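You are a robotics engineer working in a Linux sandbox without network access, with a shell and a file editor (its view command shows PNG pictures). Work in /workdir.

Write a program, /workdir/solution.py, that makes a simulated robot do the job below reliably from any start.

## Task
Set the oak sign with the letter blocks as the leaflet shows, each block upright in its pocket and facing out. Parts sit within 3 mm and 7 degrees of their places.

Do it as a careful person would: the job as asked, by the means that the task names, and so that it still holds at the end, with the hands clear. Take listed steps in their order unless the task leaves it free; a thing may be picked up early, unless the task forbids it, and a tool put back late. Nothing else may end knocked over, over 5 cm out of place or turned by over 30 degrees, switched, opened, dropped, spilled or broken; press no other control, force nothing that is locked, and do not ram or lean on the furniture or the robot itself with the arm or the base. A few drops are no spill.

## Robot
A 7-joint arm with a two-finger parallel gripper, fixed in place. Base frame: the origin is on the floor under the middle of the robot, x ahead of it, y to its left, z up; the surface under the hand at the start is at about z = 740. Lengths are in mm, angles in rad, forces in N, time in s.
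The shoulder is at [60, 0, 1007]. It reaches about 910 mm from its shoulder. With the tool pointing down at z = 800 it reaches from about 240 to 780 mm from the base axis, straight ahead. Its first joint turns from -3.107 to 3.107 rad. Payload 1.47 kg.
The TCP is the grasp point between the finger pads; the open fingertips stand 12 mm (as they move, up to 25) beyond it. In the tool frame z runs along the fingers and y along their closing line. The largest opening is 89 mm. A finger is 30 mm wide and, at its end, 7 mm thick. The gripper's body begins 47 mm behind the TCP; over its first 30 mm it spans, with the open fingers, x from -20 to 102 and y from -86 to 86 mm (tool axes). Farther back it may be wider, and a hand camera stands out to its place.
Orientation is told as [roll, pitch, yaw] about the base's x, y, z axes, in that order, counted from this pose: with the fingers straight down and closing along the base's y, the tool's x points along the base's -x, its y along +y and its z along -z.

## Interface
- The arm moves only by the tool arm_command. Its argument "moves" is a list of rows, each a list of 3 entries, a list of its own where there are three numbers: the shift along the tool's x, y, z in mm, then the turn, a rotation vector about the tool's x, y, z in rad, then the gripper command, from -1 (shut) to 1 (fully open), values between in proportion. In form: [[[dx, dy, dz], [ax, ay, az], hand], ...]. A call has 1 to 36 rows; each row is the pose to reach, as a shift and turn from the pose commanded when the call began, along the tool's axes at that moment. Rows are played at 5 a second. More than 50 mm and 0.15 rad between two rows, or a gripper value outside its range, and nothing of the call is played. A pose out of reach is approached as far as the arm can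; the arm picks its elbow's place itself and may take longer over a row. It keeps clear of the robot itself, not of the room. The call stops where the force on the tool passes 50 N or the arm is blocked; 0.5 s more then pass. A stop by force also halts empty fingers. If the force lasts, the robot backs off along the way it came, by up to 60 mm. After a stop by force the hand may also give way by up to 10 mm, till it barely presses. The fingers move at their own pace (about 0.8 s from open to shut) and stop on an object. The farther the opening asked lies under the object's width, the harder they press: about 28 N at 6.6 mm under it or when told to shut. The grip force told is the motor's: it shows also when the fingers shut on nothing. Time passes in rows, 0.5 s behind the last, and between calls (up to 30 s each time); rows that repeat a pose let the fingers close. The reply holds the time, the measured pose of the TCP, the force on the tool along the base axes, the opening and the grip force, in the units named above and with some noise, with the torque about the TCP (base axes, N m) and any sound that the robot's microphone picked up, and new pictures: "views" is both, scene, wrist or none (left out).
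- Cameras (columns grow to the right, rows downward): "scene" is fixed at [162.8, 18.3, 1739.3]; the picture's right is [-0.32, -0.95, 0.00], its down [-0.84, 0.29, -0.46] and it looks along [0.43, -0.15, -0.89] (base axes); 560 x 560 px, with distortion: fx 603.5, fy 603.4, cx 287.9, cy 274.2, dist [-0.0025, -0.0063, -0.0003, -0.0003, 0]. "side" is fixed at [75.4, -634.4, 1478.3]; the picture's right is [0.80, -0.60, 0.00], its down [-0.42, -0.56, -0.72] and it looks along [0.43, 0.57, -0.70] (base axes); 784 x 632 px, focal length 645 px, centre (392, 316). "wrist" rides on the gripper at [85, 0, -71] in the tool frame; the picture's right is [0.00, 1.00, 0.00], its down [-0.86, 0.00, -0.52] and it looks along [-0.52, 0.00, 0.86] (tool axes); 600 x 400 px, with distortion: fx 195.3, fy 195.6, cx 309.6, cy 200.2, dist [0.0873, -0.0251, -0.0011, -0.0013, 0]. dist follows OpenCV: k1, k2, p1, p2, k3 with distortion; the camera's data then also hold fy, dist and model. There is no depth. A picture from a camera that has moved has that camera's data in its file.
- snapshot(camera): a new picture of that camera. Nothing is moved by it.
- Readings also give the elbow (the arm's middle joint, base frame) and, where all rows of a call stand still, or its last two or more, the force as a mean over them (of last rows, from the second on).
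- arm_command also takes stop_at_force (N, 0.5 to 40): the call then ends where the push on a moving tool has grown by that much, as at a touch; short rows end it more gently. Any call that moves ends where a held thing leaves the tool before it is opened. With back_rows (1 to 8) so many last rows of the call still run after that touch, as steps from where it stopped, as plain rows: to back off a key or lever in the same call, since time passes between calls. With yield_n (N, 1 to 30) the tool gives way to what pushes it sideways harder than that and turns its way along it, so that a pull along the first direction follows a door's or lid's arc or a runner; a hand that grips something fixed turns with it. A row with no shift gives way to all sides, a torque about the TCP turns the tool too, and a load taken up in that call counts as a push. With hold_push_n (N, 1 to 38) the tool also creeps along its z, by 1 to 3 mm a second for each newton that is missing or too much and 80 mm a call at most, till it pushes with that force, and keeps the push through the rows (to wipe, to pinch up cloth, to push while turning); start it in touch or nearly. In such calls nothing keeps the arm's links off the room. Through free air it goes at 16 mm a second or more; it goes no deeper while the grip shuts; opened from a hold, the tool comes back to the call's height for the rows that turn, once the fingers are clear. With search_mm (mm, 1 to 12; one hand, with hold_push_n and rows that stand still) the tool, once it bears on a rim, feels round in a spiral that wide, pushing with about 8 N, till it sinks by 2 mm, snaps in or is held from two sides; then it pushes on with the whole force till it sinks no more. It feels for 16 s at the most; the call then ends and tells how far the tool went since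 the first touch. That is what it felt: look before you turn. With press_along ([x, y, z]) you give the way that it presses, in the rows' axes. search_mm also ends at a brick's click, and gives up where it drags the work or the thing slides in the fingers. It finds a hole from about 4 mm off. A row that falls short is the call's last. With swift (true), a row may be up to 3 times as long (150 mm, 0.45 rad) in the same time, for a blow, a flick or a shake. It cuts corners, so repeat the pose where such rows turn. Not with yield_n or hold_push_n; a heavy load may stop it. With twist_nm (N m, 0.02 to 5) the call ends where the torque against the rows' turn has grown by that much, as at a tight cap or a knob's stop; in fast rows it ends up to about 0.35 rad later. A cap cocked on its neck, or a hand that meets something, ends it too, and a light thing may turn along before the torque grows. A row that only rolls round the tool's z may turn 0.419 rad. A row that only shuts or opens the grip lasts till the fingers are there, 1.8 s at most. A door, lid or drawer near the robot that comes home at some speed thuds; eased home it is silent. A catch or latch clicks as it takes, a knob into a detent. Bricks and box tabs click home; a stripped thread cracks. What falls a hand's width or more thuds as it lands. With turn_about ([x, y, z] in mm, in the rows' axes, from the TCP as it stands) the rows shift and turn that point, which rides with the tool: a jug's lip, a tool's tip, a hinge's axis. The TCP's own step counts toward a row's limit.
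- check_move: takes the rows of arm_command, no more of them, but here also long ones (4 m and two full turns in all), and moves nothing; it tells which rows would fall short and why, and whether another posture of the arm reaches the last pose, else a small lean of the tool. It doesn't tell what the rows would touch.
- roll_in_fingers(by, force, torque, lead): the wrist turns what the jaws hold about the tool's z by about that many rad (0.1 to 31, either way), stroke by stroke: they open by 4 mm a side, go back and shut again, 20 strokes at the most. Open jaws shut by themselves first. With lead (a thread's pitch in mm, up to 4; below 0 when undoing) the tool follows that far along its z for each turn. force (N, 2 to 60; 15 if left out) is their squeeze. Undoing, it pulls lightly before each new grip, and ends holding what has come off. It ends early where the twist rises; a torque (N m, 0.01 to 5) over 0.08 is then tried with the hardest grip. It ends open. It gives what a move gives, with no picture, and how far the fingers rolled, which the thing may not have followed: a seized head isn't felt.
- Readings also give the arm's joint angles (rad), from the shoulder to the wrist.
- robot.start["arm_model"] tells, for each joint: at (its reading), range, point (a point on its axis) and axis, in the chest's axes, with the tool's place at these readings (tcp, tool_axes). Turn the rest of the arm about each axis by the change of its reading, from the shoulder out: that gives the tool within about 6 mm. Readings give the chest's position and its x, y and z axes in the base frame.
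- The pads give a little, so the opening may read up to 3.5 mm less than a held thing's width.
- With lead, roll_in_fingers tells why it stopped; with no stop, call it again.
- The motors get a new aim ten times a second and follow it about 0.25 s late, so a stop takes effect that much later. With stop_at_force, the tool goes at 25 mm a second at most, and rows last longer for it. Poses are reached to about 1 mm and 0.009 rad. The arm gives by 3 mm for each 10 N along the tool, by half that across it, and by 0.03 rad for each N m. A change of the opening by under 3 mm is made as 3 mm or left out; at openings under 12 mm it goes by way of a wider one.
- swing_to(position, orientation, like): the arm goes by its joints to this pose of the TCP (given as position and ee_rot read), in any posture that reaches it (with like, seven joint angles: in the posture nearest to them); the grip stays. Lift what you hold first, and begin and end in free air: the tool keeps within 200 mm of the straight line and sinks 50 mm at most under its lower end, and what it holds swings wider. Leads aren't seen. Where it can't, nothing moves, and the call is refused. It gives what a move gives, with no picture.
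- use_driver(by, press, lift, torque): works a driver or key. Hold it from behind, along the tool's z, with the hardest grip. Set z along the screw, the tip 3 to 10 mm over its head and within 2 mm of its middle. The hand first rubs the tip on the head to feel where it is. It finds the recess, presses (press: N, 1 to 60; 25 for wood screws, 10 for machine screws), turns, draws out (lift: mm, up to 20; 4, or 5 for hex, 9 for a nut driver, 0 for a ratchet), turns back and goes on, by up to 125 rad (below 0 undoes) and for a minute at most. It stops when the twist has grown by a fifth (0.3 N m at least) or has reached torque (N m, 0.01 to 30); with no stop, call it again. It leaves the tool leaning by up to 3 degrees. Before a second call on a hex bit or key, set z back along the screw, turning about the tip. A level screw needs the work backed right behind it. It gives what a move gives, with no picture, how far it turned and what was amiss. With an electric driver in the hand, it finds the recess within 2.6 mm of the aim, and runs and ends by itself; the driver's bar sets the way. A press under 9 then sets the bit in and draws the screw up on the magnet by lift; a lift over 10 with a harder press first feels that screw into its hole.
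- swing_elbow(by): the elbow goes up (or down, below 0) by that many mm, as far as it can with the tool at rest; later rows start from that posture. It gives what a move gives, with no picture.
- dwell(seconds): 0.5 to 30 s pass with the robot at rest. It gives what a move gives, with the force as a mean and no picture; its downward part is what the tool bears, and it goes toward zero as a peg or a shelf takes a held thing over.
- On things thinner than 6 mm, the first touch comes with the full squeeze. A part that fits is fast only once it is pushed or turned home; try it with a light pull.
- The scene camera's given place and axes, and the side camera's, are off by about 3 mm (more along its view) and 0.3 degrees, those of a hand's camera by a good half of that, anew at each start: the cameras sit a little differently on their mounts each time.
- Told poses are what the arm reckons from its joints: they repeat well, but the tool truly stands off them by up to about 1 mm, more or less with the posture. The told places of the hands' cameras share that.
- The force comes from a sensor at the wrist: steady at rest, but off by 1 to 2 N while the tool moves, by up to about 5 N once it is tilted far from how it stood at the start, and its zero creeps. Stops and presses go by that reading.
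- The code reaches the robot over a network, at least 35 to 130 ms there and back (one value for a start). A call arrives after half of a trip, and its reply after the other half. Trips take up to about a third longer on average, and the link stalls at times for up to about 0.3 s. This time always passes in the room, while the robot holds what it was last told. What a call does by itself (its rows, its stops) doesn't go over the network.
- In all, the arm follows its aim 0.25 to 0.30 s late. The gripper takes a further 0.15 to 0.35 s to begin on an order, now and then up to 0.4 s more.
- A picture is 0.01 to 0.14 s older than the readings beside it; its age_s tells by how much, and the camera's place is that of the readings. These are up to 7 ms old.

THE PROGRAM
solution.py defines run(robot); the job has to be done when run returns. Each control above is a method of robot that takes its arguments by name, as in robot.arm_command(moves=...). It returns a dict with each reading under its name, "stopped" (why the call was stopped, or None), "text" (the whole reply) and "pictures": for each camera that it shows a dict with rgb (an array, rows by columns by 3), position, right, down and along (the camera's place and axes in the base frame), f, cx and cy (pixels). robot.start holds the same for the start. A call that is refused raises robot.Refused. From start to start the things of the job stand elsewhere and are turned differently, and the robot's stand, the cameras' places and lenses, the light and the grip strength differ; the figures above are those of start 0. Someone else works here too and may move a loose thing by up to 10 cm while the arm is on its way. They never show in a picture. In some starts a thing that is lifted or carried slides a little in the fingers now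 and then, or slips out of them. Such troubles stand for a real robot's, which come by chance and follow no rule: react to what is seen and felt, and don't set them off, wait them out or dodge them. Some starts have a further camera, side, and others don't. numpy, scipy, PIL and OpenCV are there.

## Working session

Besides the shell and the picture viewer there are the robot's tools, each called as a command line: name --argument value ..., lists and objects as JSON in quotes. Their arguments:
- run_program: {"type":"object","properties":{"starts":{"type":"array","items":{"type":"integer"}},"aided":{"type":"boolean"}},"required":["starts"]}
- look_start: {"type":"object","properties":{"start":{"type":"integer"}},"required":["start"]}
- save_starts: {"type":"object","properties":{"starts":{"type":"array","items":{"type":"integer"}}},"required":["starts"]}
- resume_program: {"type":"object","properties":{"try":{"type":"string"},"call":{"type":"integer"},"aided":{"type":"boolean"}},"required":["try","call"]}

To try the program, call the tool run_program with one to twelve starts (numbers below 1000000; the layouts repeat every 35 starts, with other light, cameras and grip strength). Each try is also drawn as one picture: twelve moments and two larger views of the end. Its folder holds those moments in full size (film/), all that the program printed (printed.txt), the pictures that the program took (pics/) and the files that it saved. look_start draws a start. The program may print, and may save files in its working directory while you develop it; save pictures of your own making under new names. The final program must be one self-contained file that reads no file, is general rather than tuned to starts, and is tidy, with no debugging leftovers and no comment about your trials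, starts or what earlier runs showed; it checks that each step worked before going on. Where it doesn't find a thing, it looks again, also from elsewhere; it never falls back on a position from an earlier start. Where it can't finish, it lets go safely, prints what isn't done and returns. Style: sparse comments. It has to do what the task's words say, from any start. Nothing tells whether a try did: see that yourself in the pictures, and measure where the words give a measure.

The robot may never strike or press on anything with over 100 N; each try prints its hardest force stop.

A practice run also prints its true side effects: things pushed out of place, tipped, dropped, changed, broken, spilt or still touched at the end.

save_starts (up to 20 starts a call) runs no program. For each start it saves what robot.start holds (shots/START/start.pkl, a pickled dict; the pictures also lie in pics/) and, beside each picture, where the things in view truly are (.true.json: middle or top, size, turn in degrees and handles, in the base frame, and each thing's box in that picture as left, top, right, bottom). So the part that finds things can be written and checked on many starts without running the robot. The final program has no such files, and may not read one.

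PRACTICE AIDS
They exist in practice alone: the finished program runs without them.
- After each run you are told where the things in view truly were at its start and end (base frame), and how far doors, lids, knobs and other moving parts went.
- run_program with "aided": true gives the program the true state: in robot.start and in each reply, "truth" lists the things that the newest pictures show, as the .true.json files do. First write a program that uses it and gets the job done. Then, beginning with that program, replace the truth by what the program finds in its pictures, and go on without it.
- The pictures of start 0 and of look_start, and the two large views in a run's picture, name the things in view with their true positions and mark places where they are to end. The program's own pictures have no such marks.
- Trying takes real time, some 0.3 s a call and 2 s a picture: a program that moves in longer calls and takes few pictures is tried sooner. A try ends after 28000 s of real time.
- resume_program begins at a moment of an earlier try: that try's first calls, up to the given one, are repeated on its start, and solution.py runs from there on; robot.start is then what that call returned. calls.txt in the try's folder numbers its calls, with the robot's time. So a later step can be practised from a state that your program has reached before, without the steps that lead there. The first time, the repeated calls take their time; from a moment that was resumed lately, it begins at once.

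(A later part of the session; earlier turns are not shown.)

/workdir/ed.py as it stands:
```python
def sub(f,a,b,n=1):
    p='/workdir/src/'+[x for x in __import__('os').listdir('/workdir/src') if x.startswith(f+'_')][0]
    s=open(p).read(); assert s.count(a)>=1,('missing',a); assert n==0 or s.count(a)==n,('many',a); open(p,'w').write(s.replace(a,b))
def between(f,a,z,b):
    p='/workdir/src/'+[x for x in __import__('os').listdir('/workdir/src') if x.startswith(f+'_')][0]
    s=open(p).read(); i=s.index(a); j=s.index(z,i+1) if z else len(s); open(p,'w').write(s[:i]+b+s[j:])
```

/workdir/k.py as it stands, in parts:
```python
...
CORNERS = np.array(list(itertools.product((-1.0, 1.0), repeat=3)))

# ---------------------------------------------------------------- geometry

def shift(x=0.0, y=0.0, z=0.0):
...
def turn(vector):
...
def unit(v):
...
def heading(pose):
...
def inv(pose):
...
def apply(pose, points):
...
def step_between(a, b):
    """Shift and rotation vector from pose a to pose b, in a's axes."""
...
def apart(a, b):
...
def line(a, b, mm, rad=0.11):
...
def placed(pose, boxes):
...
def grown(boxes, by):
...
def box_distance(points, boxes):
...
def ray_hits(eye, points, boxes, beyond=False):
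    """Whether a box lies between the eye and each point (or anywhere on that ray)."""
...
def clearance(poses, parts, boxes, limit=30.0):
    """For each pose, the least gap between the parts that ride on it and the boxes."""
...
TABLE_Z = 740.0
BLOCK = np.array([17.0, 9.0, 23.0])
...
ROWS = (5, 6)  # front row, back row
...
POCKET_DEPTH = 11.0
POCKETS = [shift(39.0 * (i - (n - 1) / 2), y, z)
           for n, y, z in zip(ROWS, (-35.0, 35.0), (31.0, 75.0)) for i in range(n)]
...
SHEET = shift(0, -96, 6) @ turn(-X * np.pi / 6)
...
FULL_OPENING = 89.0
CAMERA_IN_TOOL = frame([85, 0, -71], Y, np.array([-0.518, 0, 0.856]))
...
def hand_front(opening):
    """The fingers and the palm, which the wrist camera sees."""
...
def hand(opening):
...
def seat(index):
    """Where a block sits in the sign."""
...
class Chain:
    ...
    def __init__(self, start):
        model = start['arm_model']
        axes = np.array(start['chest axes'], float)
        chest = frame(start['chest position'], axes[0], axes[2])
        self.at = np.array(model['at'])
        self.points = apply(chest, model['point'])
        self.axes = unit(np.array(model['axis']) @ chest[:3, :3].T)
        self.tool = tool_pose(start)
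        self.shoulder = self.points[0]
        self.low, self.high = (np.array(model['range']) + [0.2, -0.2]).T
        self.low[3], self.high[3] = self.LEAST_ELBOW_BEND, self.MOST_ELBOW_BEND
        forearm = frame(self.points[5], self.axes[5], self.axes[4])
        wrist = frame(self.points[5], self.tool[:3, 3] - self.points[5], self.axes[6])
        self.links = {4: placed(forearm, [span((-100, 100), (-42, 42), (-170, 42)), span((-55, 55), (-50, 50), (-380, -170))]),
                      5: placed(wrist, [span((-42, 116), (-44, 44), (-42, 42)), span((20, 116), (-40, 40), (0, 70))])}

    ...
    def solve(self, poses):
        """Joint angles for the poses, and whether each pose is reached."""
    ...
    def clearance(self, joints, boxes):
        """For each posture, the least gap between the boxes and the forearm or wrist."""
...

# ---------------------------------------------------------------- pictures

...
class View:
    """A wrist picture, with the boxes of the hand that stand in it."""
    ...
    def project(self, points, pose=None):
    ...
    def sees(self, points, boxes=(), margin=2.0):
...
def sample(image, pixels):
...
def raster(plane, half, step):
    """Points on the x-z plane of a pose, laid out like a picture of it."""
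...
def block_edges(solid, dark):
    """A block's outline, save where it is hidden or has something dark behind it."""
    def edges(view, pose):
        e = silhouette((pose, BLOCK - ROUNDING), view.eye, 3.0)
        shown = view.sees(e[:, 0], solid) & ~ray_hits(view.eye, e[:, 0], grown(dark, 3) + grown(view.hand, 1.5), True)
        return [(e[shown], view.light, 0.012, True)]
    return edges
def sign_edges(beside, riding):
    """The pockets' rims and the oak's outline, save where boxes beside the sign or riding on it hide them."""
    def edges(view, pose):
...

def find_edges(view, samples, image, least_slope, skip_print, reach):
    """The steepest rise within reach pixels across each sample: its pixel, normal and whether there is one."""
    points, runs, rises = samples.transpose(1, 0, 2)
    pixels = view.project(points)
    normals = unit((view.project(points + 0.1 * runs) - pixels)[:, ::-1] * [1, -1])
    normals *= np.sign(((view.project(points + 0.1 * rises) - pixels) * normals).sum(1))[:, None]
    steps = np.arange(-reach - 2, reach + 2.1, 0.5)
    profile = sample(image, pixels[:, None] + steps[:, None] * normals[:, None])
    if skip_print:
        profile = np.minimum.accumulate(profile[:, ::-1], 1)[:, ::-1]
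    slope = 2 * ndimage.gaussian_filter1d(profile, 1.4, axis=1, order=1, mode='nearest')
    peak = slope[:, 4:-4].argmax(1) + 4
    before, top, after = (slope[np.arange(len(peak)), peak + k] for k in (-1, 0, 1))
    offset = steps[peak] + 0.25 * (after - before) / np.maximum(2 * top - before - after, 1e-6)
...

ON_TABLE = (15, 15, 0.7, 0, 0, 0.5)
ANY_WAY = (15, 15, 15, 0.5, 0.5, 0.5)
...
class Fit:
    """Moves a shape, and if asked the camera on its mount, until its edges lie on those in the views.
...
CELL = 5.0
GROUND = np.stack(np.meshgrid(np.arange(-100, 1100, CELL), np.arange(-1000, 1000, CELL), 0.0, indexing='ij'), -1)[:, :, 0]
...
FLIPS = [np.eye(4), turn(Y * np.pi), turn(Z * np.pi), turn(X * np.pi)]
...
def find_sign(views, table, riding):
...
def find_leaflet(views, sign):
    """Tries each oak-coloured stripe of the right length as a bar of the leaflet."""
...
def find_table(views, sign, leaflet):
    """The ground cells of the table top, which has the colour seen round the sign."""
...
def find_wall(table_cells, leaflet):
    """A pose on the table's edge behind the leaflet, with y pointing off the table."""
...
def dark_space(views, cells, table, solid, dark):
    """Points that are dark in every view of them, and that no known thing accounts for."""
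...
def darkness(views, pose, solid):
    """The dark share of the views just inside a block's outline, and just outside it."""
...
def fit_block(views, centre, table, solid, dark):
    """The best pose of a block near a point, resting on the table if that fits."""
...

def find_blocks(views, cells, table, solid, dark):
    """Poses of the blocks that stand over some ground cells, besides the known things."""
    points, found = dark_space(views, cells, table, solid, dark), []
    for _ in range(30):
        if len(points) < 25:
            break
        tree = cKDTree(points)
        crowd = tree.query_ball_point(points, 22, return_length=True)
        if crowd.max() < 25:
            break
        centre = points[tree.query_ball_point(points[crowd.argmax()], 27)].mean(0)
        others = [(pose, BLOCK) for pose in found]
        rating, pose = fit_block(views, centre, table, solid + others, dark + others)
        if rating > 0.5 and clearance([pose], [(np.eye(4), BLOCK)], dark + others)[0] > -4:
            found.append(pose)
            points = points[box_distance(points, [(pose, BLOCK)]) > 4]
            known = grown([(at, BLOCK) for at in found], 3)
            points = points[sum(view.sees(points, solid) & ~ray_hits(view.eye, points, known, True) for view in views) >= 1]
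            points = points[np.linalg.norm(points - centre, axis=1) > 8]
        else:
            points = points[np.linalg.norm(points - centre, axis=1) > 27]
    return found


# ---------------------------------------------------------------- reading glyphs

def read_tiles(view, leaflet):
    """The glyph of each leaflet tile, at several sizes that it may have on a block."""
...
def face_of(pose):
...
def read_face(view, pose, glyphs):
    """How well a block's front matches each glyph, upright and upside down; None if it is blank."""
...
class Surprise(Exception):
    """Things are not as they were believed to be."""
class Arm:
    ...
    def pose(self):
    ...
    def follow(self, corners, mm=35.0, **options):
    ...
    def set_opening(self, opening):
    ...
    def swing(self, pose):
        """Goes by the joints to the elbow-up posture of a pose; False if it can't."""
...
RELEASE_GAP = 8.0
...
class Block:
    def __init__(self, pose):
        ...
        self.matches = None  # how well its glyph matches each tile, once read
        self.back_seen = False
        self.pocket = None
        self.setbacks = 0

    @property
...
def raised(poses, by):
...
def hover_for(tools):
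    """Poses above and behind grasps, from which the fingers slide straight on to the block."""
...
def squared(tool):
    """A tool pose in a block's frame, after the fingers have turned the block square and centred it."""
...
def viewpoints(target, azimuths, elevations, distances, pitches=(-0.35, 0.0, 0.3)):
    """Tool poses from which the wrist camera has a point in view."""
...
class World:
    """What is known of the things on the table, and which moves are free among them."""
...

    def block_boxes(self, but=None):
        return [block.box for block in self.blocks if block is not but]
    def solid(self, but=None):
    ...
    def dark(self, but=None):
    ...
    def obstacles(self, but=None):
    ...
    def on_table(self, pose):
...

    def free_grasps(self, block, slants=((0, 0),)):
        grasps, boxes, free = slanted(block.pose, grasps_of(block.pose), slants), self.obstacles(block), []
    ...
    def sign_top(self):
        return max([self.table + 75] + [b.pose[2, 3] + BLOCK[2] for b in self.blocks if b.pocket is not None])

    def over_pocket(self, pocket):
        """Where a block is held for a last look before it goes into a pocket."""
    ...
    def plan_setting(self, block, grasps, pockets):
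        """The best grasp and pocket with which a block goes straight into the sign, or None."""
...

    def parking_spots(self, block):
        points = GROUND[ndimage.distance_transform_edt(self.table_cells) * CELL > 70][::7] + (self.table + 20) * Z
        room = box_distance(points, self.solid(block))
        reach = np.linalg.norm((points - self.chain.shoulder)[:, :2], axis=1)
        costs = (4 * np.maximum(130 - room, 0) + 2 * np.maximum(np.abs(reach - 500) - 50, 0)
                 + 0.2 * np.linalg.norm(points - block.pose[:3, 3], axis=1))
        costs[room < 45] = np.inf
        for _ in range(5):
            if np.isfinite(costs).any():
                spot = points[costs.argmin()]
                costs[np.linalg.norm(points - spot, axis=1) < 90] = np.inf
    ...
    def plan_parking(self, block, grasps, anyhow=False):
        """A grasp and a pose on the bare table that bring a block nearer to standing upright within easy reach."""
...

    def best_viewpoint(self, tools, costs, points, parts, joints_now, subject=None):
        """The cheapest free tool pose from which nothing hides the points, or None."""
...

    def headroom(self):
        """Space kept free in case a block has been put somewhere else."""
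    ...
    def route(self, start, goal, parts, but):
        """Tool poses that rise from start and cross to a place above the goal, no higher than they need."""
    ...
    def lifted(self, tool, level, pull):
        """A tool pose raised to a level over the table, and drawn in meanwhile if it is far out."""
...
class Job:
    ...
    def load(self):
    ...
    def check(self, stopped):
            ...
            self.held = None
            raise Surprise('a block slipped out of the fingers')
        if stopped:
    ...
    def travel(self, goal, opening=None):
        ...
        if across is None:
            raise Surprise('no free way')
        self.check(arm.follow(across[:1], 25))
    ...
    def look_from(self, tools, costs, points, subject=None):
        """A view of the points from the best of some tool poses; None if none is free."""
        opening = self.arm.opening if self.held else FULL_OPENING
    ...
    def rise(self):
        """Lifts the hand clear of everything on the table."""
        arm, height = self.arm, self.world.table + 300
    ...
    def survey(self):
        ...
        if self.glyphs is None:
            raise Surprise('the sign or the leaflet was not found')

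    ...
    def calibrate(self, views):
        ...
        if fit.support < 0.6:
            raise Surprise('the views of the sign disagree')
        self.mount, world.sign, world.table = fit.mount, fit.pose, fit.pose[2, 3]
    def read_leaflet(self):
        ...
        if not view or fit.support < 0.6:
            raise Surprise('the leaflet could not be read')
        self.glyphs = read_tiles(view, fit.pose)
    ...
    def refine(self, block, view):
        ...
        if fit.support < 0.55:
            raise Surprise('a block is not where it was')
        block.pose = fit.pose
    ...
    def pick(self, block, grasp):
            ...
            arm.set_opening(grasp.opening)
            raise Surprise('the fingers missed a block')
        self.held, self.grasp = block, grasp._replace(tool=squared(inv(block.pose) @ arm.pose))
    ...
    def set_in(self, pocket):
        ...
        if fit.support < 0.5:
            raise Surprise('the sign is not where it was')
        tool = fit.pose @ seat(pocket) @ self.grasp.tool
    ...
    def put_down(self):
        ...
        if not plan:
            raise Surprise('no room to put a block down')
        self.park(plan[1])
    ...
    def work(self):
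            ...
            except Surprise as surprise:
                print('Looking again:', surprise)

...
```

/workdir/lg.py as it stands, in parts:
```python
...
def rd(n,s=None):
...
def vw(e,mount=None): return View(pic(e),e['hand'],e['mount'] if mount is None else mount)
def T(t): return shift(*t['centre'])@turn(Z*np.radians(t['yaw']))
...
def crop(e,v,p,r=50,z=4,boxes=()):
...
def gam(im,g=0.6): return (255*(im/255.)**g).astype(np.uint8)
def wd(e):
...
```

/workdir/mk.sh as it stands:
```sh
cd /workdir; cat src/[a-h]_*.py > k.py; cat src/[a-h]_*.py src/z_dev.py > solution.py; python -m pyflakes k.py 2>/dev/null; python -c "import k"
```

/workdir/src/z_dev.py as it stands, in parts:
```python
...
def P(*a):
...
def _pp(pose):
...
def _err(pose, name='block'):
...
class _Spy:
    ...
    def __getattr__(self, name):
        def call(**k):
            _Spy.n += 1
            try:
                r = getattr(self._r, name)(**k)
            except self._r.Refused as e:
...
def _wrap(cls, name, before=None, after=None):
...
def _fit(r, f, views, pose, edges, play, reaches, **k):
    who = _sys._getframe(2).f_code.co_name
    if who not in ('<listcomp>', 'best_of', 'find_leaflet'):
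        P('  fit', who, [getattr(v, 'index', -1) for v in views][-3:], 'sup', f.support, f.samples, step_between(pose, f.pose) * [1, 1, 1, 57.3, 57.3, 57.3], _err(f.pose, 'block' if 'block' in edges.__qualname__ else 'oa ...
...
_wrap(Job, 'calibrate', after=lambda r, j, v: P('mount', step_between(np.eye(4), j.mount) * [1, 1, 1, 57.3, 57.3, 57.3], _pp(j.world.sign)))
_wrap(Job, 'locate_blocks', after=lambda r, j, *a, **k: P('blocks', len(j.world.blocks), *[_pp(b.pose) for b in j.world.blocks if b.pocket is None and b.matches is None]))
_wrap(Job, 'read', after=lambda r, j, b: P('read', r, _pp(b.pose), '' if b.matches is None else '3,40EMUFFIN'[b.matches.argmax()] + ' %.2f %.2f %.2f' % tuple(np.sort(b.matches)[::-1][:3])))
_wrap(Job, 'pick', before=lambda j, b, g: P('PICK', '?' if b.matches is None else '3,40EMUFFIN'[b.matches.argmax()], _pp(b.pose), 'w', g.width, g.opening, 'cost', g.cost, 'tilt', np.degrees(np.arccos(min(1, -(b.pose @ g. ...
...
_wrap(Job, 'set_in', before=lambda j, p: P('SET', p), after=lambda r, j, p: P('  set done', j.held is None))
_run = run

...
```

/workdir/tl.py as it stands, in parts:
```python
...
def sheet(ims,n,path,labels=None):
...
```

View /workdir/v/a.png

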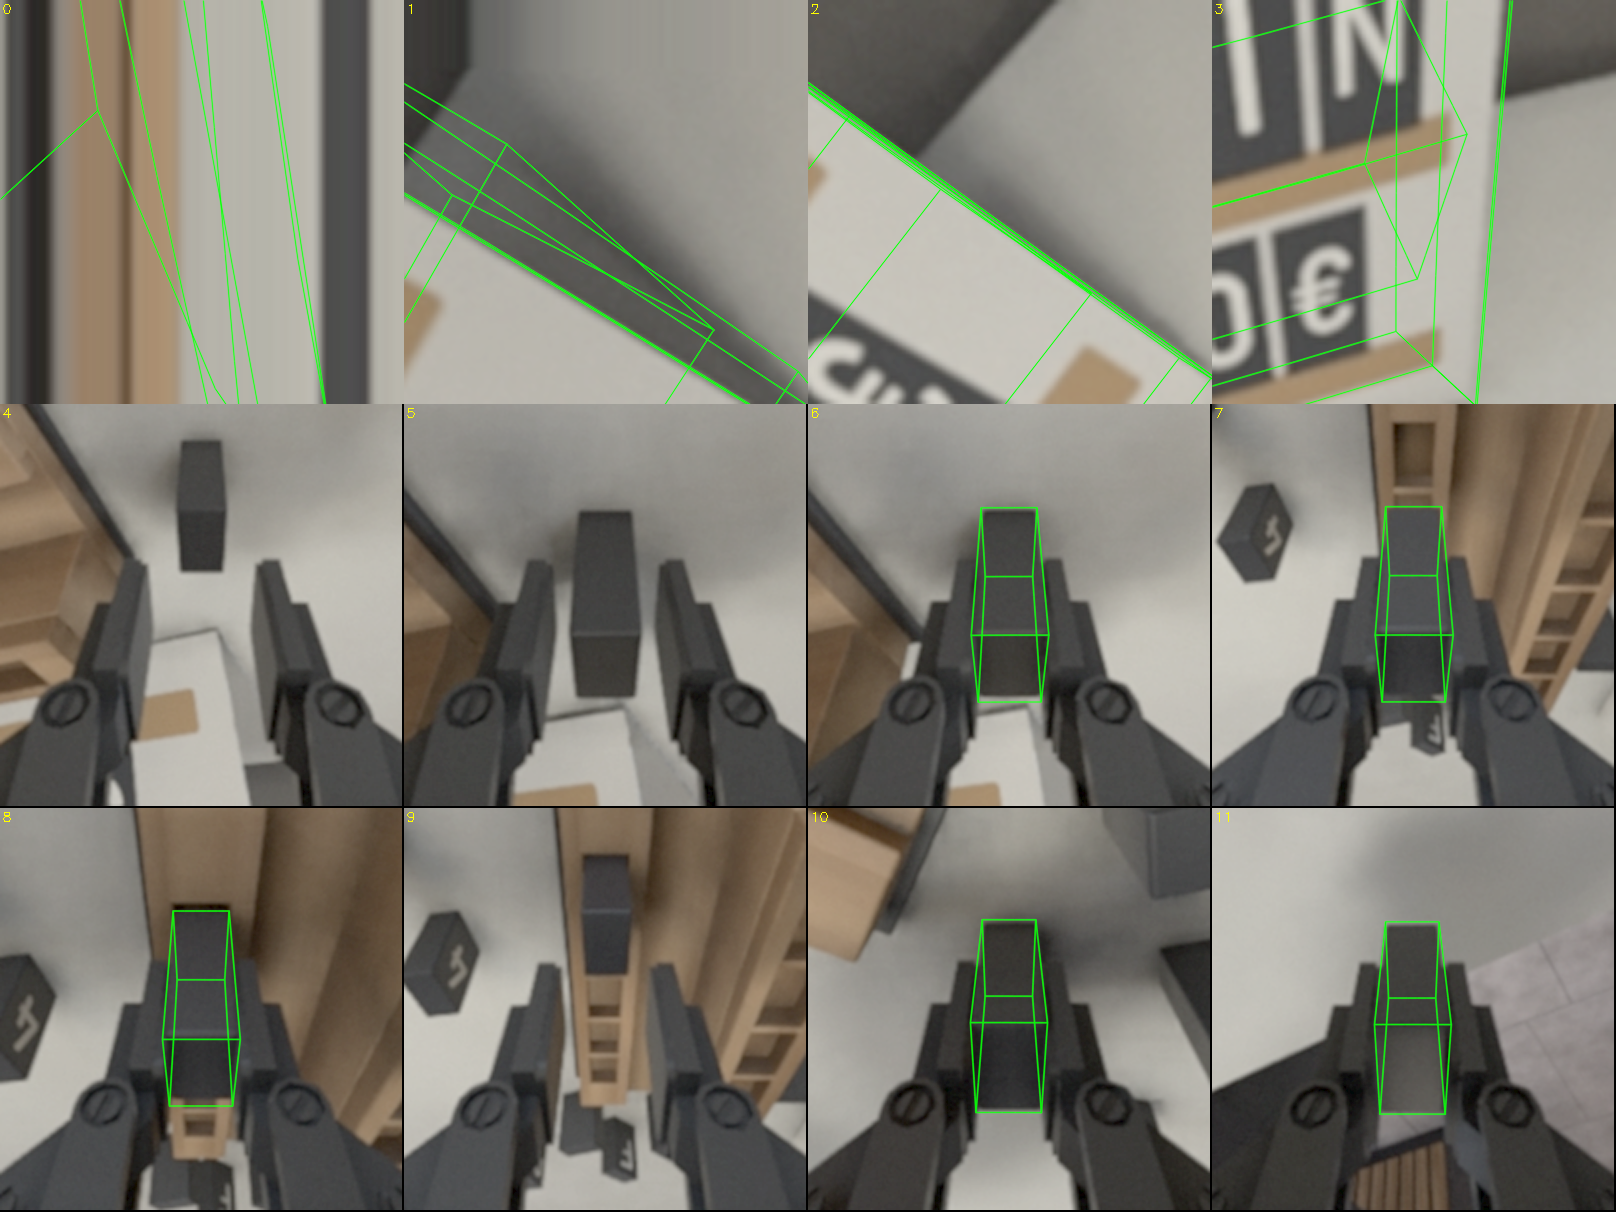

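```bash
cd /workdir && cat >> lg.py <<'EOF'
def showfit(e,v,pose,edges,reach,r=50,z=5):
    im=gam(crop(e,v,pose[:3,3],r,z)); u=np.rint(v.project(pose[:3,3])).astype(int)-r
    for s,*q in edges(v,pose):
        if len(s):
            px,n,ok=find_edges(v,s,*q,reach)
            for a,b,o in zip(v.project(s[:,0]),px,ok):
                a,b=[tuple(np.rint((p-u+.5)*z-.5).astype(int).tolist()) for p in (a,b)]
                cv2.circle(im,a,2,(0,255,0),-1)
                if o: cv2.line(im,a,b,(255,0,0),1); cv2.circle(im,b,2,(255,0,0),-1)
    return im
EOF
cat > t8.py <<'EOF'
from lg import *
L=rd(8); ims=[]
for i,p in ((14,(617,-259)),(15,(617,-259)),(16,(543,-252))):
    e=L[i]; v=vw(e); w=wd(e); b=min(w.blocks,key=lambda b:np.linalg.norm(b.pose[:2,3]-p))
    ims.append(showfit(e,v,b.pose,block_edges(w.solid(b),w.dark(b)),9))
sheet(ims,3,'v/a.png')
EOF
python t8.py
```

```text
(no output)
```

View /workdir/v/a.png

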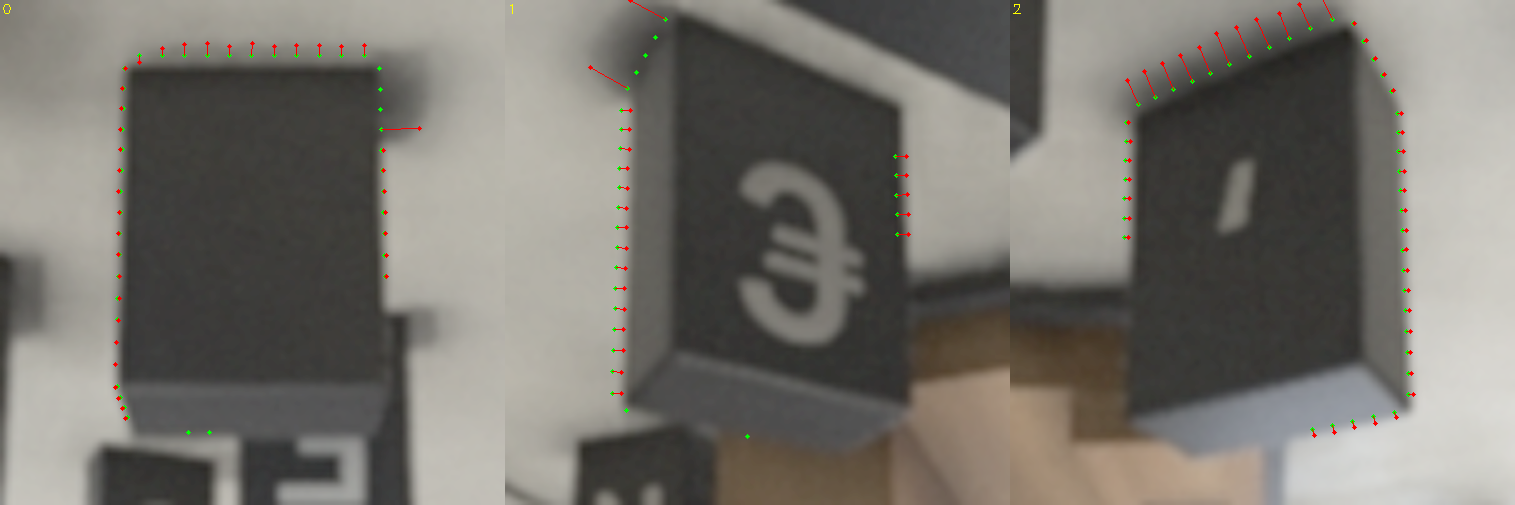

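```bash
cd /workdir && python - <<'EOF'
from ed import *
between('d','def find_edges','ON_TABLE =','''def find_edges(view, samples, image, least_slope, from_black, reach):
    """The steepest rise within reach pixels across each sample: its pixel, normal and whether there is one.

    A rise from black is picked by its ratio, which passes over shadows, and white print is left out.
    """
    points, runs, rises = samples.transpose(1, 0, 2)
    pixels = view.project(points)
    normals = unit((view.project(points + 0.1 * runs) - pixels)[:, ::-1] * [1, -1])
    normals *= np.sign(((view.project(points + 0.1 * rises) - pixels) * normals).sum(1))[:, None]
    steps = np.arange(-reach - 2, reach + 2.1, 0.5)
    profile = sample(image, pixels[:, None] + steps[:, None] * normals[:, None])
    if from_black:
        profile = np.minimum.accumulate(profile[:, ::-1], 1)[:, ::-1]
    slope, rating = (2 * ndimage.gaussian_filter1d(values, 1.4, axis=1, order=1, mode='nearest')
                     for values in (profile, np.log(profile + 0.05) if from_black else profile))
    rows, best = np.arange(len(points)), rating[:, 3:-4].argmax(1) + 3
    found = (rating[rows, best] > least_slope) & (rating[rows, best] >= np.maximum(rating[rows, best - 1], rating[rows, best + 1]))
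    peak = best + slope[rows[:, None], best[:, None] + np.arange(3)].argmax(1)
    before, top, after = (slope[rows, peak + k] for k in (-1, 0, 1))
    offset = steps[peak] + 0.25 * np.clip((after - before) / np.maximum(2 * top - before - after, 1e-6), -1.5, 1.5)
    return pixels + offset[:, None] * normals, normals, found


''')
sub('d','view.light, 0.012, True','view.light, 0.09, True')
EOF
sh mk.sh; cat > t9.py <<'EOF'
from lg import *
import k,time
L=rd(8); ims=[]
th=[T(t) for t in __import__('tl').load(0)[1] if 'block' in t['name']]
for i in range(12,31):
    e=L[i]; v=vw(e); w=wd(L[12]); b=min(w.blocks,key=lambda b:np.linalg.norm(b.pose[:3,3]-apply(v.pose,135*Z)))
    t=min(th,key=lambda p:apart(p,b.pose)[0]); o=[]
    for play,re in (((1.5,1.5,.7,0,0,.03),(4,3,2,2)),(ON_TABLE,(9,6,4,3,2))):
        f=Fit([v],b.pose,block_edges(w.solid(b),w.dark(b)),play,re,tolerance=1.2)
        o+=[round(f.support,2),f.pose[:3,3]-t[:3,3],round((np.degrees(heading(inv(t)@f.pose))+90)%180-90,1)]
    print(i,f.samples,*o)
fb=k.fit_block
def fb2(v,c,*a):
    r=fb(v,c,*a); print(c.round(),round(r[0],2),end=" ");return r
k.fit_block=fb2
V=[vw(e,L[12]['mount']) for e in L[:7]]; w.blocks=[]; t=time.time()
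B=find_blocks(V,find_table(V,w.sign,w.leaflet),w.table,w.solid(),w.dark()); print(len(B),time.time()-t)
EOF
OMP_NUM_THREADS=1 python t9.py
```

```text
12 62 1.0 [-0.41 -0.04  0.41] -0.4 1.0 [-0.41 -0.06  0.4 ] -0.3
13 44 1.0 [-0.66  0.4   0.03] -0.5 1.0 [-0.67  0.39  0.04] -0.5
14 41 1.0 [ 0.36 -0.56 -0.18] -0.4 1.0 [ 0.36 -0.58 -0.18] -0.2
15 27 0.81 [ 0.1   0.08 -0.56] -0.6 0.85 [-0.94 -5.48 -0.56] 18.9
16 44 0.82 [-0.36  0.13  0.02] 0.0 0.61 [ 0.21 -1.65 -0.61] 9.1
17 59 1.0 [0.21 0.1  0.17] -0.1 1.0 [0.19 0.09 0.15] -0.2
18 32 0.91 [-0.    0.31 -0.34] 0.0 0.91 [ 0.02  0.55 -0.52] 0.4
19 62 1.0 [ 0.53 -0.35  0.31] -0.2 1.0 [ 0.55 -0.35  0.31] -0.1
20 62 1.0 [ 0.15 -0.44  0.16] 0.1 1.0 [ 0.15 -0.43  0.17] -0.0
21 61 0.98 [-0.19 -0.23  0.3 ] 0.5 0.98 [-0.21 -0.23  0.3 ] 0.6
22 39 1.0 [-0.1   0.98 -0.26] 0.1 1.0 [-0.02  1.06 -0.35] -0.1
23 62 1.0 [0.21 0.17 0.29] 0.2 1.0 [0.4  0.21 0.4 ] 0.1
24 62 1.0 [ 0.61 -0.27  0.39] 0.5 1.0 [ 0.64 -0.27  0.41] 0.5
25 56 1.0 [-0.31  0.25  0.7 ] -0.1 1.0 [-0.32  0.2   0.73] -0.2
26 62 0.95 [ 0.44 -0.13  0.38] 0.1 0.95 [ 0.43 -0.13  0.39] -0.1
27 62 1.0 [ 1.13 -0.46  0.44] 0.3 1.0 [ 1.15 -0.45  0.45] 0.2
28 54 1.0 [0.01 0.87 0.51] 0.8 1.0 [0.03 0.9  0.54] 1.1
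29 62 1.0 [-0.62  0.57  0.81] -0.3 1.0 [-0.69  0.58  0.86] -0.4
30 51 1.0 [-0.75  0.55  1.02] -0.3 1.0 [-0.82  0.56  1.06] -0.3
[ 390. -446.  766.] 0.96 [579. 235. 766.] 0.96 [ 690. -154.  765.] 0.92 [446.  19. 766.] 0.94 [ 544. -253.  766.] 0.9 [644. 235. 766.] 0.93 [608. 108. 765.] 0.97 [ 579. -312.  765.] 0.94 [ 617. -260.  766.] 0.96 [ 493. -333.  765.] 0.93 [ 920. -344.  767.] 0.51 [472. -55. 766.] 0.9 [ 889. -352.  806.] 0.58 [ 875. -345.  763.] 0.69 [ 181. -149.  766.] 0.41 [ 869. -360.  838.] 0.59 [ 869. -361.  843.] 0.0 [ 950. -340.  752.] 0.08 12 12.565644264221191
```

```bash
cd /workdir && cat > src/h_job.py <<'EOF'
# ---------------------------------------------------------------- looking

# Survey poses: azimuth from the middle of the work, distance from the shoulder, height and outward tilt.
SURVEY = [(-0.65, 420, 340, 0.6), (-0.5, 600, 340, 0.3), (-0.2, 340, 340, 0.3), (0.0, 480, 340, 0.85),
          (0.2, 340, 340, 0.3), (0.5, 600, 340, 0.3), (0.65, 420, 340, 0.6)]
WIDER_SURVEY = [(1.2, 500, 340, 0.5), (0.9, 620, 340, 0.7), (0.35, 560, 360, 0.9), (0.0, 600, 340, 0.3),
                (-0.35, 560, 360, 0.9), (-0.9, 620, 340, 0.7), (-1.2, 500, 340, 0.5)]
SURVEY_OPENING = 15.0
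SURE_RATING = 0.75
GOOD_MATCH = 0.9


class Scout:
    """Carries the wrist camera about and keeps the world up to date."""

    def __init__(self, robot):
        self.robot = robot
        self.arm = Arm(robot)
        self.world = World(self.arm.chain)
        self.mount = np.eye(4)
        self.glyphs = None
        self.held = self.grasp = None
        scene = robot.start['pictures']['scene']
        eye, along = np.array(scene['position']), np.array(scene['along'])
        middle = eye + along * (TABLE_Z - eye[2]) / along[2] - self.arm.chain.shoulder
        self.azimuth = np.arctan2(middle[1], middle[0])

    def check(self, stopped=None):
        if self.held and self.arm.opening < self.grasp.width - 6:
            self.world.blocks.remove(self.held)
            self.held = None
            raise Surprise('a block slipped out of the fingers')
        if stopped:
            raise Surprise(stopped)

    def travel(self, goal, opening=None):
        arm = self.arm
        load = [(inv(self.grasp.tool), BLOCK)] if self.held else []
        across = self.world.route(arm.aim, goal, load + hand_front(arm.opening) + hand(opening or arm.opening), self.held)
        if across is None:
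            raise Surprise('no free way')
        self.check(arm.follow(across[:1], 25))
        arm.asked_opening = opening or arm.asked_opening
        stopped = arm.follow(across[1:])
        self.check('force' in (stopped or '') and stopped)
        self.check(not arm.swing(across[-1]) and stopped)
        self.check(arm.follow([goal, goal], 25))

    def rise(self):
        """Lifts the hand clear of everything on the table."""
        arm, world = self.arm, self.world
        if arm.aim[2, 3] < world.table + 110:
            arm.follow([hover_for(arm.aim)], 15)
        if world.wall is None:
            arm.follow([world.lifted(arm.aim, 300, 0.4)])

    def look(self):
        if self.held:
            self.held.pose = self.arm.pose @ inv(self.grasp.tool)
        picture = self.robot.snapshot(camera='wrist')['pictures']['wrist']
        return View(picture, placed(self.arm.pose, hand_front(self.arm.opening)), self.mount)

    def look_from(self, tools, costs, points, subject=None):
        """A view of the points from the best of some tool poses; None if none is free."""
        tool = self.world.best_viewpoint(tools, costs, points, self.arm.aim, subject)
        if tool is None:
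            return None
        self.travel(tool, FULL_OPENING)
        return self.look()

    def look_around(self, target, distance):
        views = []
        for azimuth in self.azimuth + np.radians([140, 60, -60, -140]):
            tools = viewpoints(target, azimuth + np.array([0, -0.4, 0.4]), (0.95, 1.15, 1.35), (distance, 1.3 * distance))
            wanted = target + distance * (turn(Z * azimuth) @ turn(-Y * 0.95))[:3, 0]
            costs = np.linalg.norm((tools @ CAMERA_IN_TOOL)[:, :3, 3] - wanted, axis=1) / 200
            views.append(self.look_from(tools, costs, np.zeros((0, 3))))
        return [view for view in views if view]

    def sweep(self, stations):
        poses = [shift(*self.arm.chain.shoulder[:2]) @ turn(Z * (self.azimuth + azimuth))
                 @ shift(out, 0, self.world.table + height) @ turn(-Y * tilt) @ turn(X * np.pi)
                 for azimuth, out, height, tilt in stations]
        if apart(self.arm.aim, poses[-1])[0] < apart(self.arm.aim, poses[0])[0]:
            poses.reverse()
        self.rise()
        if self.world.wall is None:
            self.arm.set_opening(SURVEY_OPENING)
            return [self.look() for pose in poses if self.arm.swing(pose)]
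        views = []
        for pose, gap in zip(poses, self.world.room(poses, hand(FULL_OPENING), self.world.obstacles(), 15)[0]):
            if gap > 0:
                self.travel(pose, SURVEY_OPENING)
                views.append(self.look())
        return views

    def survey(self):
        """Finds the sign, the leaflet and the blocks, looking from more places while any is missing."""
        world, views = self.world, []
        for stations in (SURVEY, WIDER_SURVEY):
            views += self.sweep(stations)
            if not self.locate_furniture(views):
                continue
            if self.glyphs is None:
                views += self.look_around(apply(world.sign, 50 * Z), 150)
                self.calibrate(views)
                self.read_leaflet()
            doubtful = self.locate_blocks(views)
            for place in [pose[:3, 3] for pose in doubtful[:2]] + [apply(world.sign, 50 * Z)]:
                if len(world.blocks) < len(POCKETS):
                    views += self.look_around(place, 180)
                    doubtful = self.locate_blocks(views)
            if stations is WIDER_SURVEY:
                world.blocks += [Block(pose) for pose in doubtful[:max(len(POCKETS) - len(world.blocks), 0)]]
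            if stations is WIDER_SURVEY or len(world.blocks) >= len(POCKETS):
                return
        raise Surprise('the sign or the leaflet was not found')

    def locate_furniture(self, views):
        world = self.world
        sign = find_sign(views, world.table, [(seat(block.pocket), BLOCK) for block in world.seated()])
        leaflet = None if sign is None else find_leaflet(views, sign)
        if sign is None or (leaflet is None and world.leaflet is None):
            return False
        world.move_sign(sign)
        world.leaflet = world.leaflet if leaflet is None else leaflet
        world.table_cells = find_table(views, sign, world.leaflet)
        world.wall = find_wall(world.table_cells, world.leaflet)
        return True

    def calibrate(self, views):
        """Finds how the wrist camera sits on its mount, from views all round the sign."""
        world = self.world
        fit = Fit(views, world.sign, sign_edges([], []), (15, 15, 1.5, 0, 0, 0.2), (8, 5, 3, 3, 2, 2, 2), mount=self.mount)
        if fit.support < 0.5:
            raise Surprise('the views of the sign disagree')
        self.mount, world.sign, world.table = fit.mount, fit.pose, fit.pose[2, 3]

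    def read_leaflet(self):
        world = self.world
        sheet = world.leaflet @ SHEET
        middle = apply(sheet, 145 * Z)
        corners = apply(sheet, [[x, -15, z] for x in (-180, -90, 0, 90, 180) for z in (55, 240)])
        tools = viewpoints(middle, heading(sheet) - np.pi / 2 + np.array([0, -0.3, 0.3]), (0.5, 0.7, 0.9),
                           (250, 300, 360), (-0.35, -0.2))
        sight = middle - (tools @ CAMERA_IN_TOOL)[:, :3, 3]
        costs = np.linalg.norm(sight, axis=1) / 200 - 2 * unit(sight) @ sheet[:3, 1] + np.abs(tools[:, 2, 1])
        view = self.look_from(tools, costs, corners)
        fit = view and Fit([view], world.leaflet, leaflet_edges, (8, 8, 5, 0, 0, 0.1), (6, 4, 3, 2), tolerance=1.5)
        if not view or fit.support < 0.6:
            raise Surprise('the leaflet could not be read')
        world.leaflet, self.glyphs = fit.pose, read_tiles(view, fit.pose)

    def locate_blocks(self, views):
        """Keeps the known blocks that are still in their places and adds others. Returns doubtful finds."""
        world = self.world
        world.blocks = [block for block in world.blocks if self.confirm(block, views)]
        found = find_blocks(views, world.table_cells, world.table, world.solid(), world.dark())
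        world.blocks += [Block(pose) for rating, pose in found if rating >= SURE_RATING]
        return [pose for rating, pose in found if rating < SURE_RATING]

    def confirm(self, block, views, shifted=False):
        """Whether the views show a block where it is believed to be, or if shifted, near there. Refines its pose."""
        world = self.world
        solid = world.solid(block)
        edges, flat = block_edges(solid, world.dark(block)), world.on_table(block.pose) or block.pocket is not None
        fit = Fit(views, block.pose, edges, (1.5, 1.5, 0.7, 0, 0, 0.03) if flat else (1, 1, 1, 0.04, 0.04, 0.04),
                  (4, 3, 2, 2), tolerance=1.3)
        if shifted and flat and fit.support < 0.8:
            wide = Fit(views, block.pose, edges, ON_TABLE, (12, 8, 6, 4, 3, 2), tolerance=1.3)
            fit = wide if wide.support > fit.support + 0.15 and wide.samples > 30 else fit
        if darkness(views, fit.pose, solid)[0] < 0.5 or (fit.samples > 15 and fit.support < 0.55):
            return False
        if block.pocket is None:
            block.pose = fit.pose
        return apart(block.pose, fit.pose)[0] < 3

    def recheck(self, block, view):
        if not self.confirm(block, [view], shifted=True):
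            self.world.blocks.remove(block)
            raise Surprise('a block is not where it was')

    def read(self, block):
        """Looks at a block's faces to read its glyph and learn its front and top."""
        block.examined = True
        sides = [np.eye(4)] if block.back_seen else [np.eye(4), FLIPS[2]]
        for side in sorted(sides, key=lambda flip: (block.pose @ flip)[:3, 1] @ (self.arm.aim - block.pose)[:3, 3]):
            view = self.look_at_face(block, block.pose @ side)
            if view:
                self.recheck(block, view)
                matches = read_face(view, block.pose @ side, self.glyphs)
                if matches is None:
                    block.pose, block.examined, block.back_seen = block.pose @ side @ FLIPS[2], block.back_seen, True
                elif matches.max() > GOOD_MATCH - 0.05 * block.moves:
                    way_up = matches.max(1).argmax()
                    block.pose, block.matches = block.pose @ side @ FLIPS[way_up], matches[way_up]
                return

    def look_at_face(self, block, side):
        face = face_of(side)
        tools = viewpoints(face[:3, 3], heading(side) + np.arange(12) * np.pi / 6, (0.6, 0.85, 1.1), (135, 170, 220))
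        sight = face[:3, 3] - (tools @ CAMERA_IN_TOOL)[:, :3, 3]
        sharpness = 195 * (sight @ face[:3, 1]) / (sight ** 2).sum(1)
        good = sharpness > 0.6
        return self.look_from(tools[good], -sharpness[good], raster(face, (15, 20), 10).reshape(-1, 3), block)


# ---------------------------------------------------------------- the job

MOST_STEPS = 80
MOST_SURVEYS = 12
MOST_MOVES = 6  # of one block


class Job(Scout):
    def pick(self, block, grasp):
        arm = self.arm
        block.moves += 1
        self.travel(hover_for(block.pose @ grasp.tool), grasp.opening)
        self.recheck(block, self.look())
        tool = block.pose @ grasp.tool
        self.check(arm.follow([hover_for(tool), tool], 10, stop_at_force=5))
        self.recheck(block, self.look())
        arm.set_opening(0)
        if not grasp.width - 4 < arm.opening < grasp.opening - 10:
            arm.set_opening(grasp.opening)
            raise Surprise('the fingers missed a block')
        self.held, self.grasp = block, grasp._replace(tool=squared(inv(block.pose) @ arm.pose))
        self.check(arm.follow([raised(arm.aim, 6), hover_for(arm.aim)], 15))

    def release(self, gap):
        self.held.pose, self.held = self.arm.pose @ inv(self.grasp.tool), None
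        self.arm.set_opening(self.grasp.width + gap)
        self.check(self.arm.follow([hover_for(self.arm.aim)], 12))

    def measure_hold(self, view):
        """Updates the grasp from a view of the held block. Returns how far its corners have slid."""
        block, world = self.held, self.world
        fit = Fit([view], block.pose, block_edges(world.solid(block), world.dark(block)), (2, 0.5, 2, 0, 0.08, 0),
                  (10, 6, 4, 3, 2), axes=self.arm.pose)
        moved = (apply(fit.pose, CORNERS * BLOCK) - apply(block.pose, CORNERS * BLOCK)) @ self.arm.pose[:3, :3]
        return np.linalg.norm(moved[:, ::2], axis=1).max()

    def park(self, goal):
        block, arm = self.held, self.arm
        self.travel(raised(goal @ self.grasp.tool, 62))
        self.measure_hold(self.look())
        arm.follow([raised(goal @ self.grasp.tool, lift) for lift in (30, -12)], 5, stop_at_force=4)
        self.check()
        self.release(14)
        block.pose, block.examined = shift(*(block.pose - goal)[:2, 3]) @ goal, False
        self.recheck(block, self.look())

    def set_in(self, pocket):
        """Puts the held block into a pocket, or keeps hold of it if it won't go in."""
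        block, arm, world = self.held, self.arm, self.world
        self.travel(world.over_pocket(pocket) @ self.grasp.tool)
        view = self.look()
        self.measure_hold(view)
        fit = Fit([view], world.sign, sign_edges(world.block_boxes(), []), (3, 3, 0.7, 0, 0, 0.02), (5, 3, 2, 2), tolerance=1.3)
        if fit.support < 0.5:
            raise Surprise('the sign is not where it was')
        world.move_sign(fit.pose)
        tool = fit.pose @ seat(pocket) @ self.grasp.tool
        arm.follow([raised(tool, arm.aim[2, 3] - tool[2, 3]), raised(tool, POCKET_DEPTH + 3)], 10, stop_at_force=4) \
            or arm.follow([raised(tool, -4)], 2, stop_at_force=4)
        self.check()
        if 3 < arm.pose[2, 3] - tool[2, 3] < POCKET_DEPTH + 4:
            arm.play([arm.aim] * 3, hold_push_n=9, search_mm=3, press_along=(-arm.aim[2, :3]).tolist())
            self.check()
        if arm.pose[2, 3] - tool[2, 3] > 3:
            self.check(arm.follow([raised(arm.aim, 40)], 10))
            return
        self.release(RELEASE_GAP)
        block.pose, block.pocket = world.sign @ seat(pocket), pocket
        self.recheck(block, self.look())

    def pockets_for(self, block):
        """The empty pockets that show a block's glyph."""
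        if block.matches is None:
            return []
        return [i for i in self.world.empty_pockets() if block.matches[i] > block.matches.max() - 0.025]

    def move_on(self, block, slants):
        """Takes a block into the sign, or else to a better place. False if there is no way to."""
        world = self.world
        grasps = world.free_grasps(block, slants)
        plan = world.plan_setting(block, grasps, self.pockets_for(block))
        if plan:
            self.pick(block, plan[0])
            self.set_in(plan[1])
            return True
        plan = world.plan_parking(block, grasps)
        if plan:
            self.pick(block, plan[0])
            self.park(plan[1])
        return bool(plan)

    def put_down(self):
        self.held.pose = self.arm.pose @ inv(self.grasp.tool)
        plan = self.world.plan_parking(self.held, [self.grasp], anyhow=True)
        if not plan:
            raise Surprise('no room to put a block down')
        self.park(plan[1])

    def advance(self):
        """Reads or moves one block, the front row's first. False if nothing more can be done."""
        loose = sorted((b for b in self.world.blocks if b.pocket is None and b.moves < MOST_MOVES),
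                       key=lambda b: apart(b.pose, self.arm.aim)[0])
        unread = [block for block in loose if block.matches is None]
        for block in unread:
            if not block.examined:
                self.read(block)
                return True
        wanted = sorted((b for b in loose if self.pockets_for(b)), key=lambda b: self.pockets_for(b)[0])
        front = [block for block in wanted if self.pockets_for(block)[0] < ROWS[0]]
        if len(wanted) >= len(self.world.empty_pockets()):
            unread = []
        return any(self.move_on(block, slants)
                   for slants in (SQUARE, SWUNG, LEANT) for block in front + unread + wanted[len(front):])

    def work(self):
        """Goes on until a fresh survey finds nothing more to do."""
        surveys, stale, fresh = 0, True, False
        for _ in range(MOST_STEPS):
            try:
                if self.held:
                    self.put_down()
                elif stale and surveys < MOST_SURVEYS:
                    surveys += 1
                    self.survey()
                    stale, fresh = False, True
                elif not stale and self.advance():
                    fresh = False
                elif stale or fresh:
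                    return
                else:
                    stale = True
            except (Surprise, self.robot.Refused) as surprise:
                print('Looking again:', surprise)
                stale = True


def run(robot):
    job = Job(robot)
    job.work()
    print('Empty:', job.world.empty_pockets())
EOF
python - <<'EOF'
from ed import *
sub('g','''        self.back_seen = False
        self.pocket = None
        self.setbacks = 0''','''        self.back_seen = False
        self.examined = False  # nothing more is to be seen of it where it stands
        self.pocket = None
        self.moves = 0''')
sub('g','SWUNG =','SQUARE = [(0, 0)]\nSWUNG =')
sub('g','slants=((0, 0),)','slants=SQUARE')
sub('g','''    def block_boxes(''','''    def seated(self):
        return [block for block in self.blocks if block.pocket is not None]

    def empty_pockets(self):
        return sorted(set(range(len(POCKETS))) - {block.pocket for block in self.seated()})

    def move_sign(self, pose):
        self.sign = pose
        for block in self.seated():
            block.pose = pose @ seat(block.pocket)

    def block_boxes(''')
sub('g','for b in self.blocks if b.pocket is not None])','for b in self.seated()])')
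between('g','    def parking_spots','        for _ in range(5)','''    def parking_spots(self, block):
        """Places on the table, best first: roomy, far from its edge, within easy reach and not far to go."""
        inside = ndimage.distance_transform_edt(self.table_cells) * CELL
        points, inside = GROUND[inside > 70][::7] + (self.table + 20) * Z, inside[inside > 70][::7]
        room = box_distance(points, self.solid(block))
        reach = np.linalg.norm((points - self.chain.shoulder)[:, :2], axis=1)
        costs = (4 * np.maximum(115 - room, 0) + 2 * np.maximum(150 - inside, 0)
                 + 2 * np.maximum(np.abs(reach - 500) - 60, 0) + 0.2 * np.linalg.norm(points - block.pose[:3, 3], axis=1))
        costs[room < 45] = np.inf
''')
between('g','    def best_viewpoint','    def headroom','''    def best_viewpoint(self, tools, costs, points, start, subject):
        """The cheapest tool pose with a free way to it from which nothing hides the points, or None."""
        parts = hand(FULL_OPENING) + hand_front(0)
        gaps, joints = self.room(tools, parts, self.obstacles() + self.headroom(), 10)
        travel = np.abs(joints - self.chain.solve(start)[0]).max(1)
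        costs = costs + 0.05 * travel + 0.3 * tools[:, 2, 2] + 0.01 * np.maximum(20 - gaps, 0)
        for tool in tools[np.argsort(costs)[:np.isfinite(costs).sum()]]:
            boxes = self.solid(subject) + grown(placed(tool, hand_front(FULL_OPENING)), 4)
            if not ray_hits((tool @ CAMERA_IN_TOOL)[:3, 3], points, boxes).any() and self.route(start, tool, parts, None):
                return tool
        return None

''')
between('e','def find_blocks','# ------','''def find_blocks(views, cells, table, solid, dark):
    """Ratings and poses, best first, of the blocks that stand over some ground cells besides the known things."""
    points, found = dark_space(views, cells, table, solid, dark), []
    for _ in range(30):
        if len(points) < 25:
            break
        tree = cKDTree(points)
        crowd = tree.query_ball_point(points, 22, return_length=True)
        if crowd.max() < 25:
            break
        centre = points[tree.query_ball_point(points[crowd.argmax()], 27)].mean(0)
        others = [(pose, BLOCK) for _, pose in found]
        rating, pose = fit_block(views, centre, table, solid + others, dark + others)
        if rating > 0.5 and clearance([pose], [(np.eye(4), BLOCK)], dark + others)[0] > -3:
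            found.append((rating, pose))
            points = points[box_distance(points, [(pose, BLOCK)]) > 4]
            known = grown(others + [(pose, BLOCK)], 3)
            points = points[sum(view.sees(points, solid) & ~ray_hits(view.eye, points, known, True) for view in views) >= 1]
            points = points[np.linalg.norm(points - centre, axis=1) > 8]
        else:
            points = points[np.linalg.norm(points - centre, axis=1) > 27]
    return sorted(found, key=lambda pair: -pair[0])


''')
sub('z','''            _Spy.n += 1
''','''            _Spy.n += 1
            if _Spy.n > 900: raise RuntimeError('too many calls')
''')
sub('z',"""    if who not in ('<listcomp>', 'best_of', 'find_leaflet'):""","""    if who not in ('<listcomp>', 'best_of', 'find_leaflet') and (who != 'confirm' or len(views) == 1 or f.support < 0.75):""")
sub('z',"P('read', r, _pp","P('read', b.examined, _pp")
sub('z',"_run = run","""_wrap(Job, 'release', before=lambda j, g: P('  release at', _pp(j.arm.pose @ inv(j.grasp.tool)), _err(j.arm.pose @ inv(j.grasp.tool)), np.array(j.arm.reading['ft_force'])))
_wrap(Surprise, '__init__', before=lambda e, m: P('SURPRISE', m))
_wrap(Job, 'measure_hold', after=lambda r, j, v: P('  hold', r))
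_wrap(Arm, 'play', after=lambda r, a, poses, **k: 'search_mm' in k and P('  SEARCH', step_between(poses[0], a.pose) * [1, 1, 1, 57.3, 57.3, 57.3]))
_wrap(Arm, 'set_opening', after=lambda r, a, o: o == 0 and P('  closed', a.opening))
_fb = find_blocks


def find_blocks(*a):
    r = _fb(*a); P('found', *['%.2f' % x + ('' if x > .85 and p[2, 2] > .99 else _pp(p)) for x, p in r]); return r


_run = run""")
sub('z',"""P('blocks', len(j.world.blocks), *[_pp(b.pose) for b in j.world.blocks if b.pocket is None and b.matches is None])""","""P('blocks', len(j.world.blocks))""")
EOF
sh mk.sh
```

```text
(no output)
```

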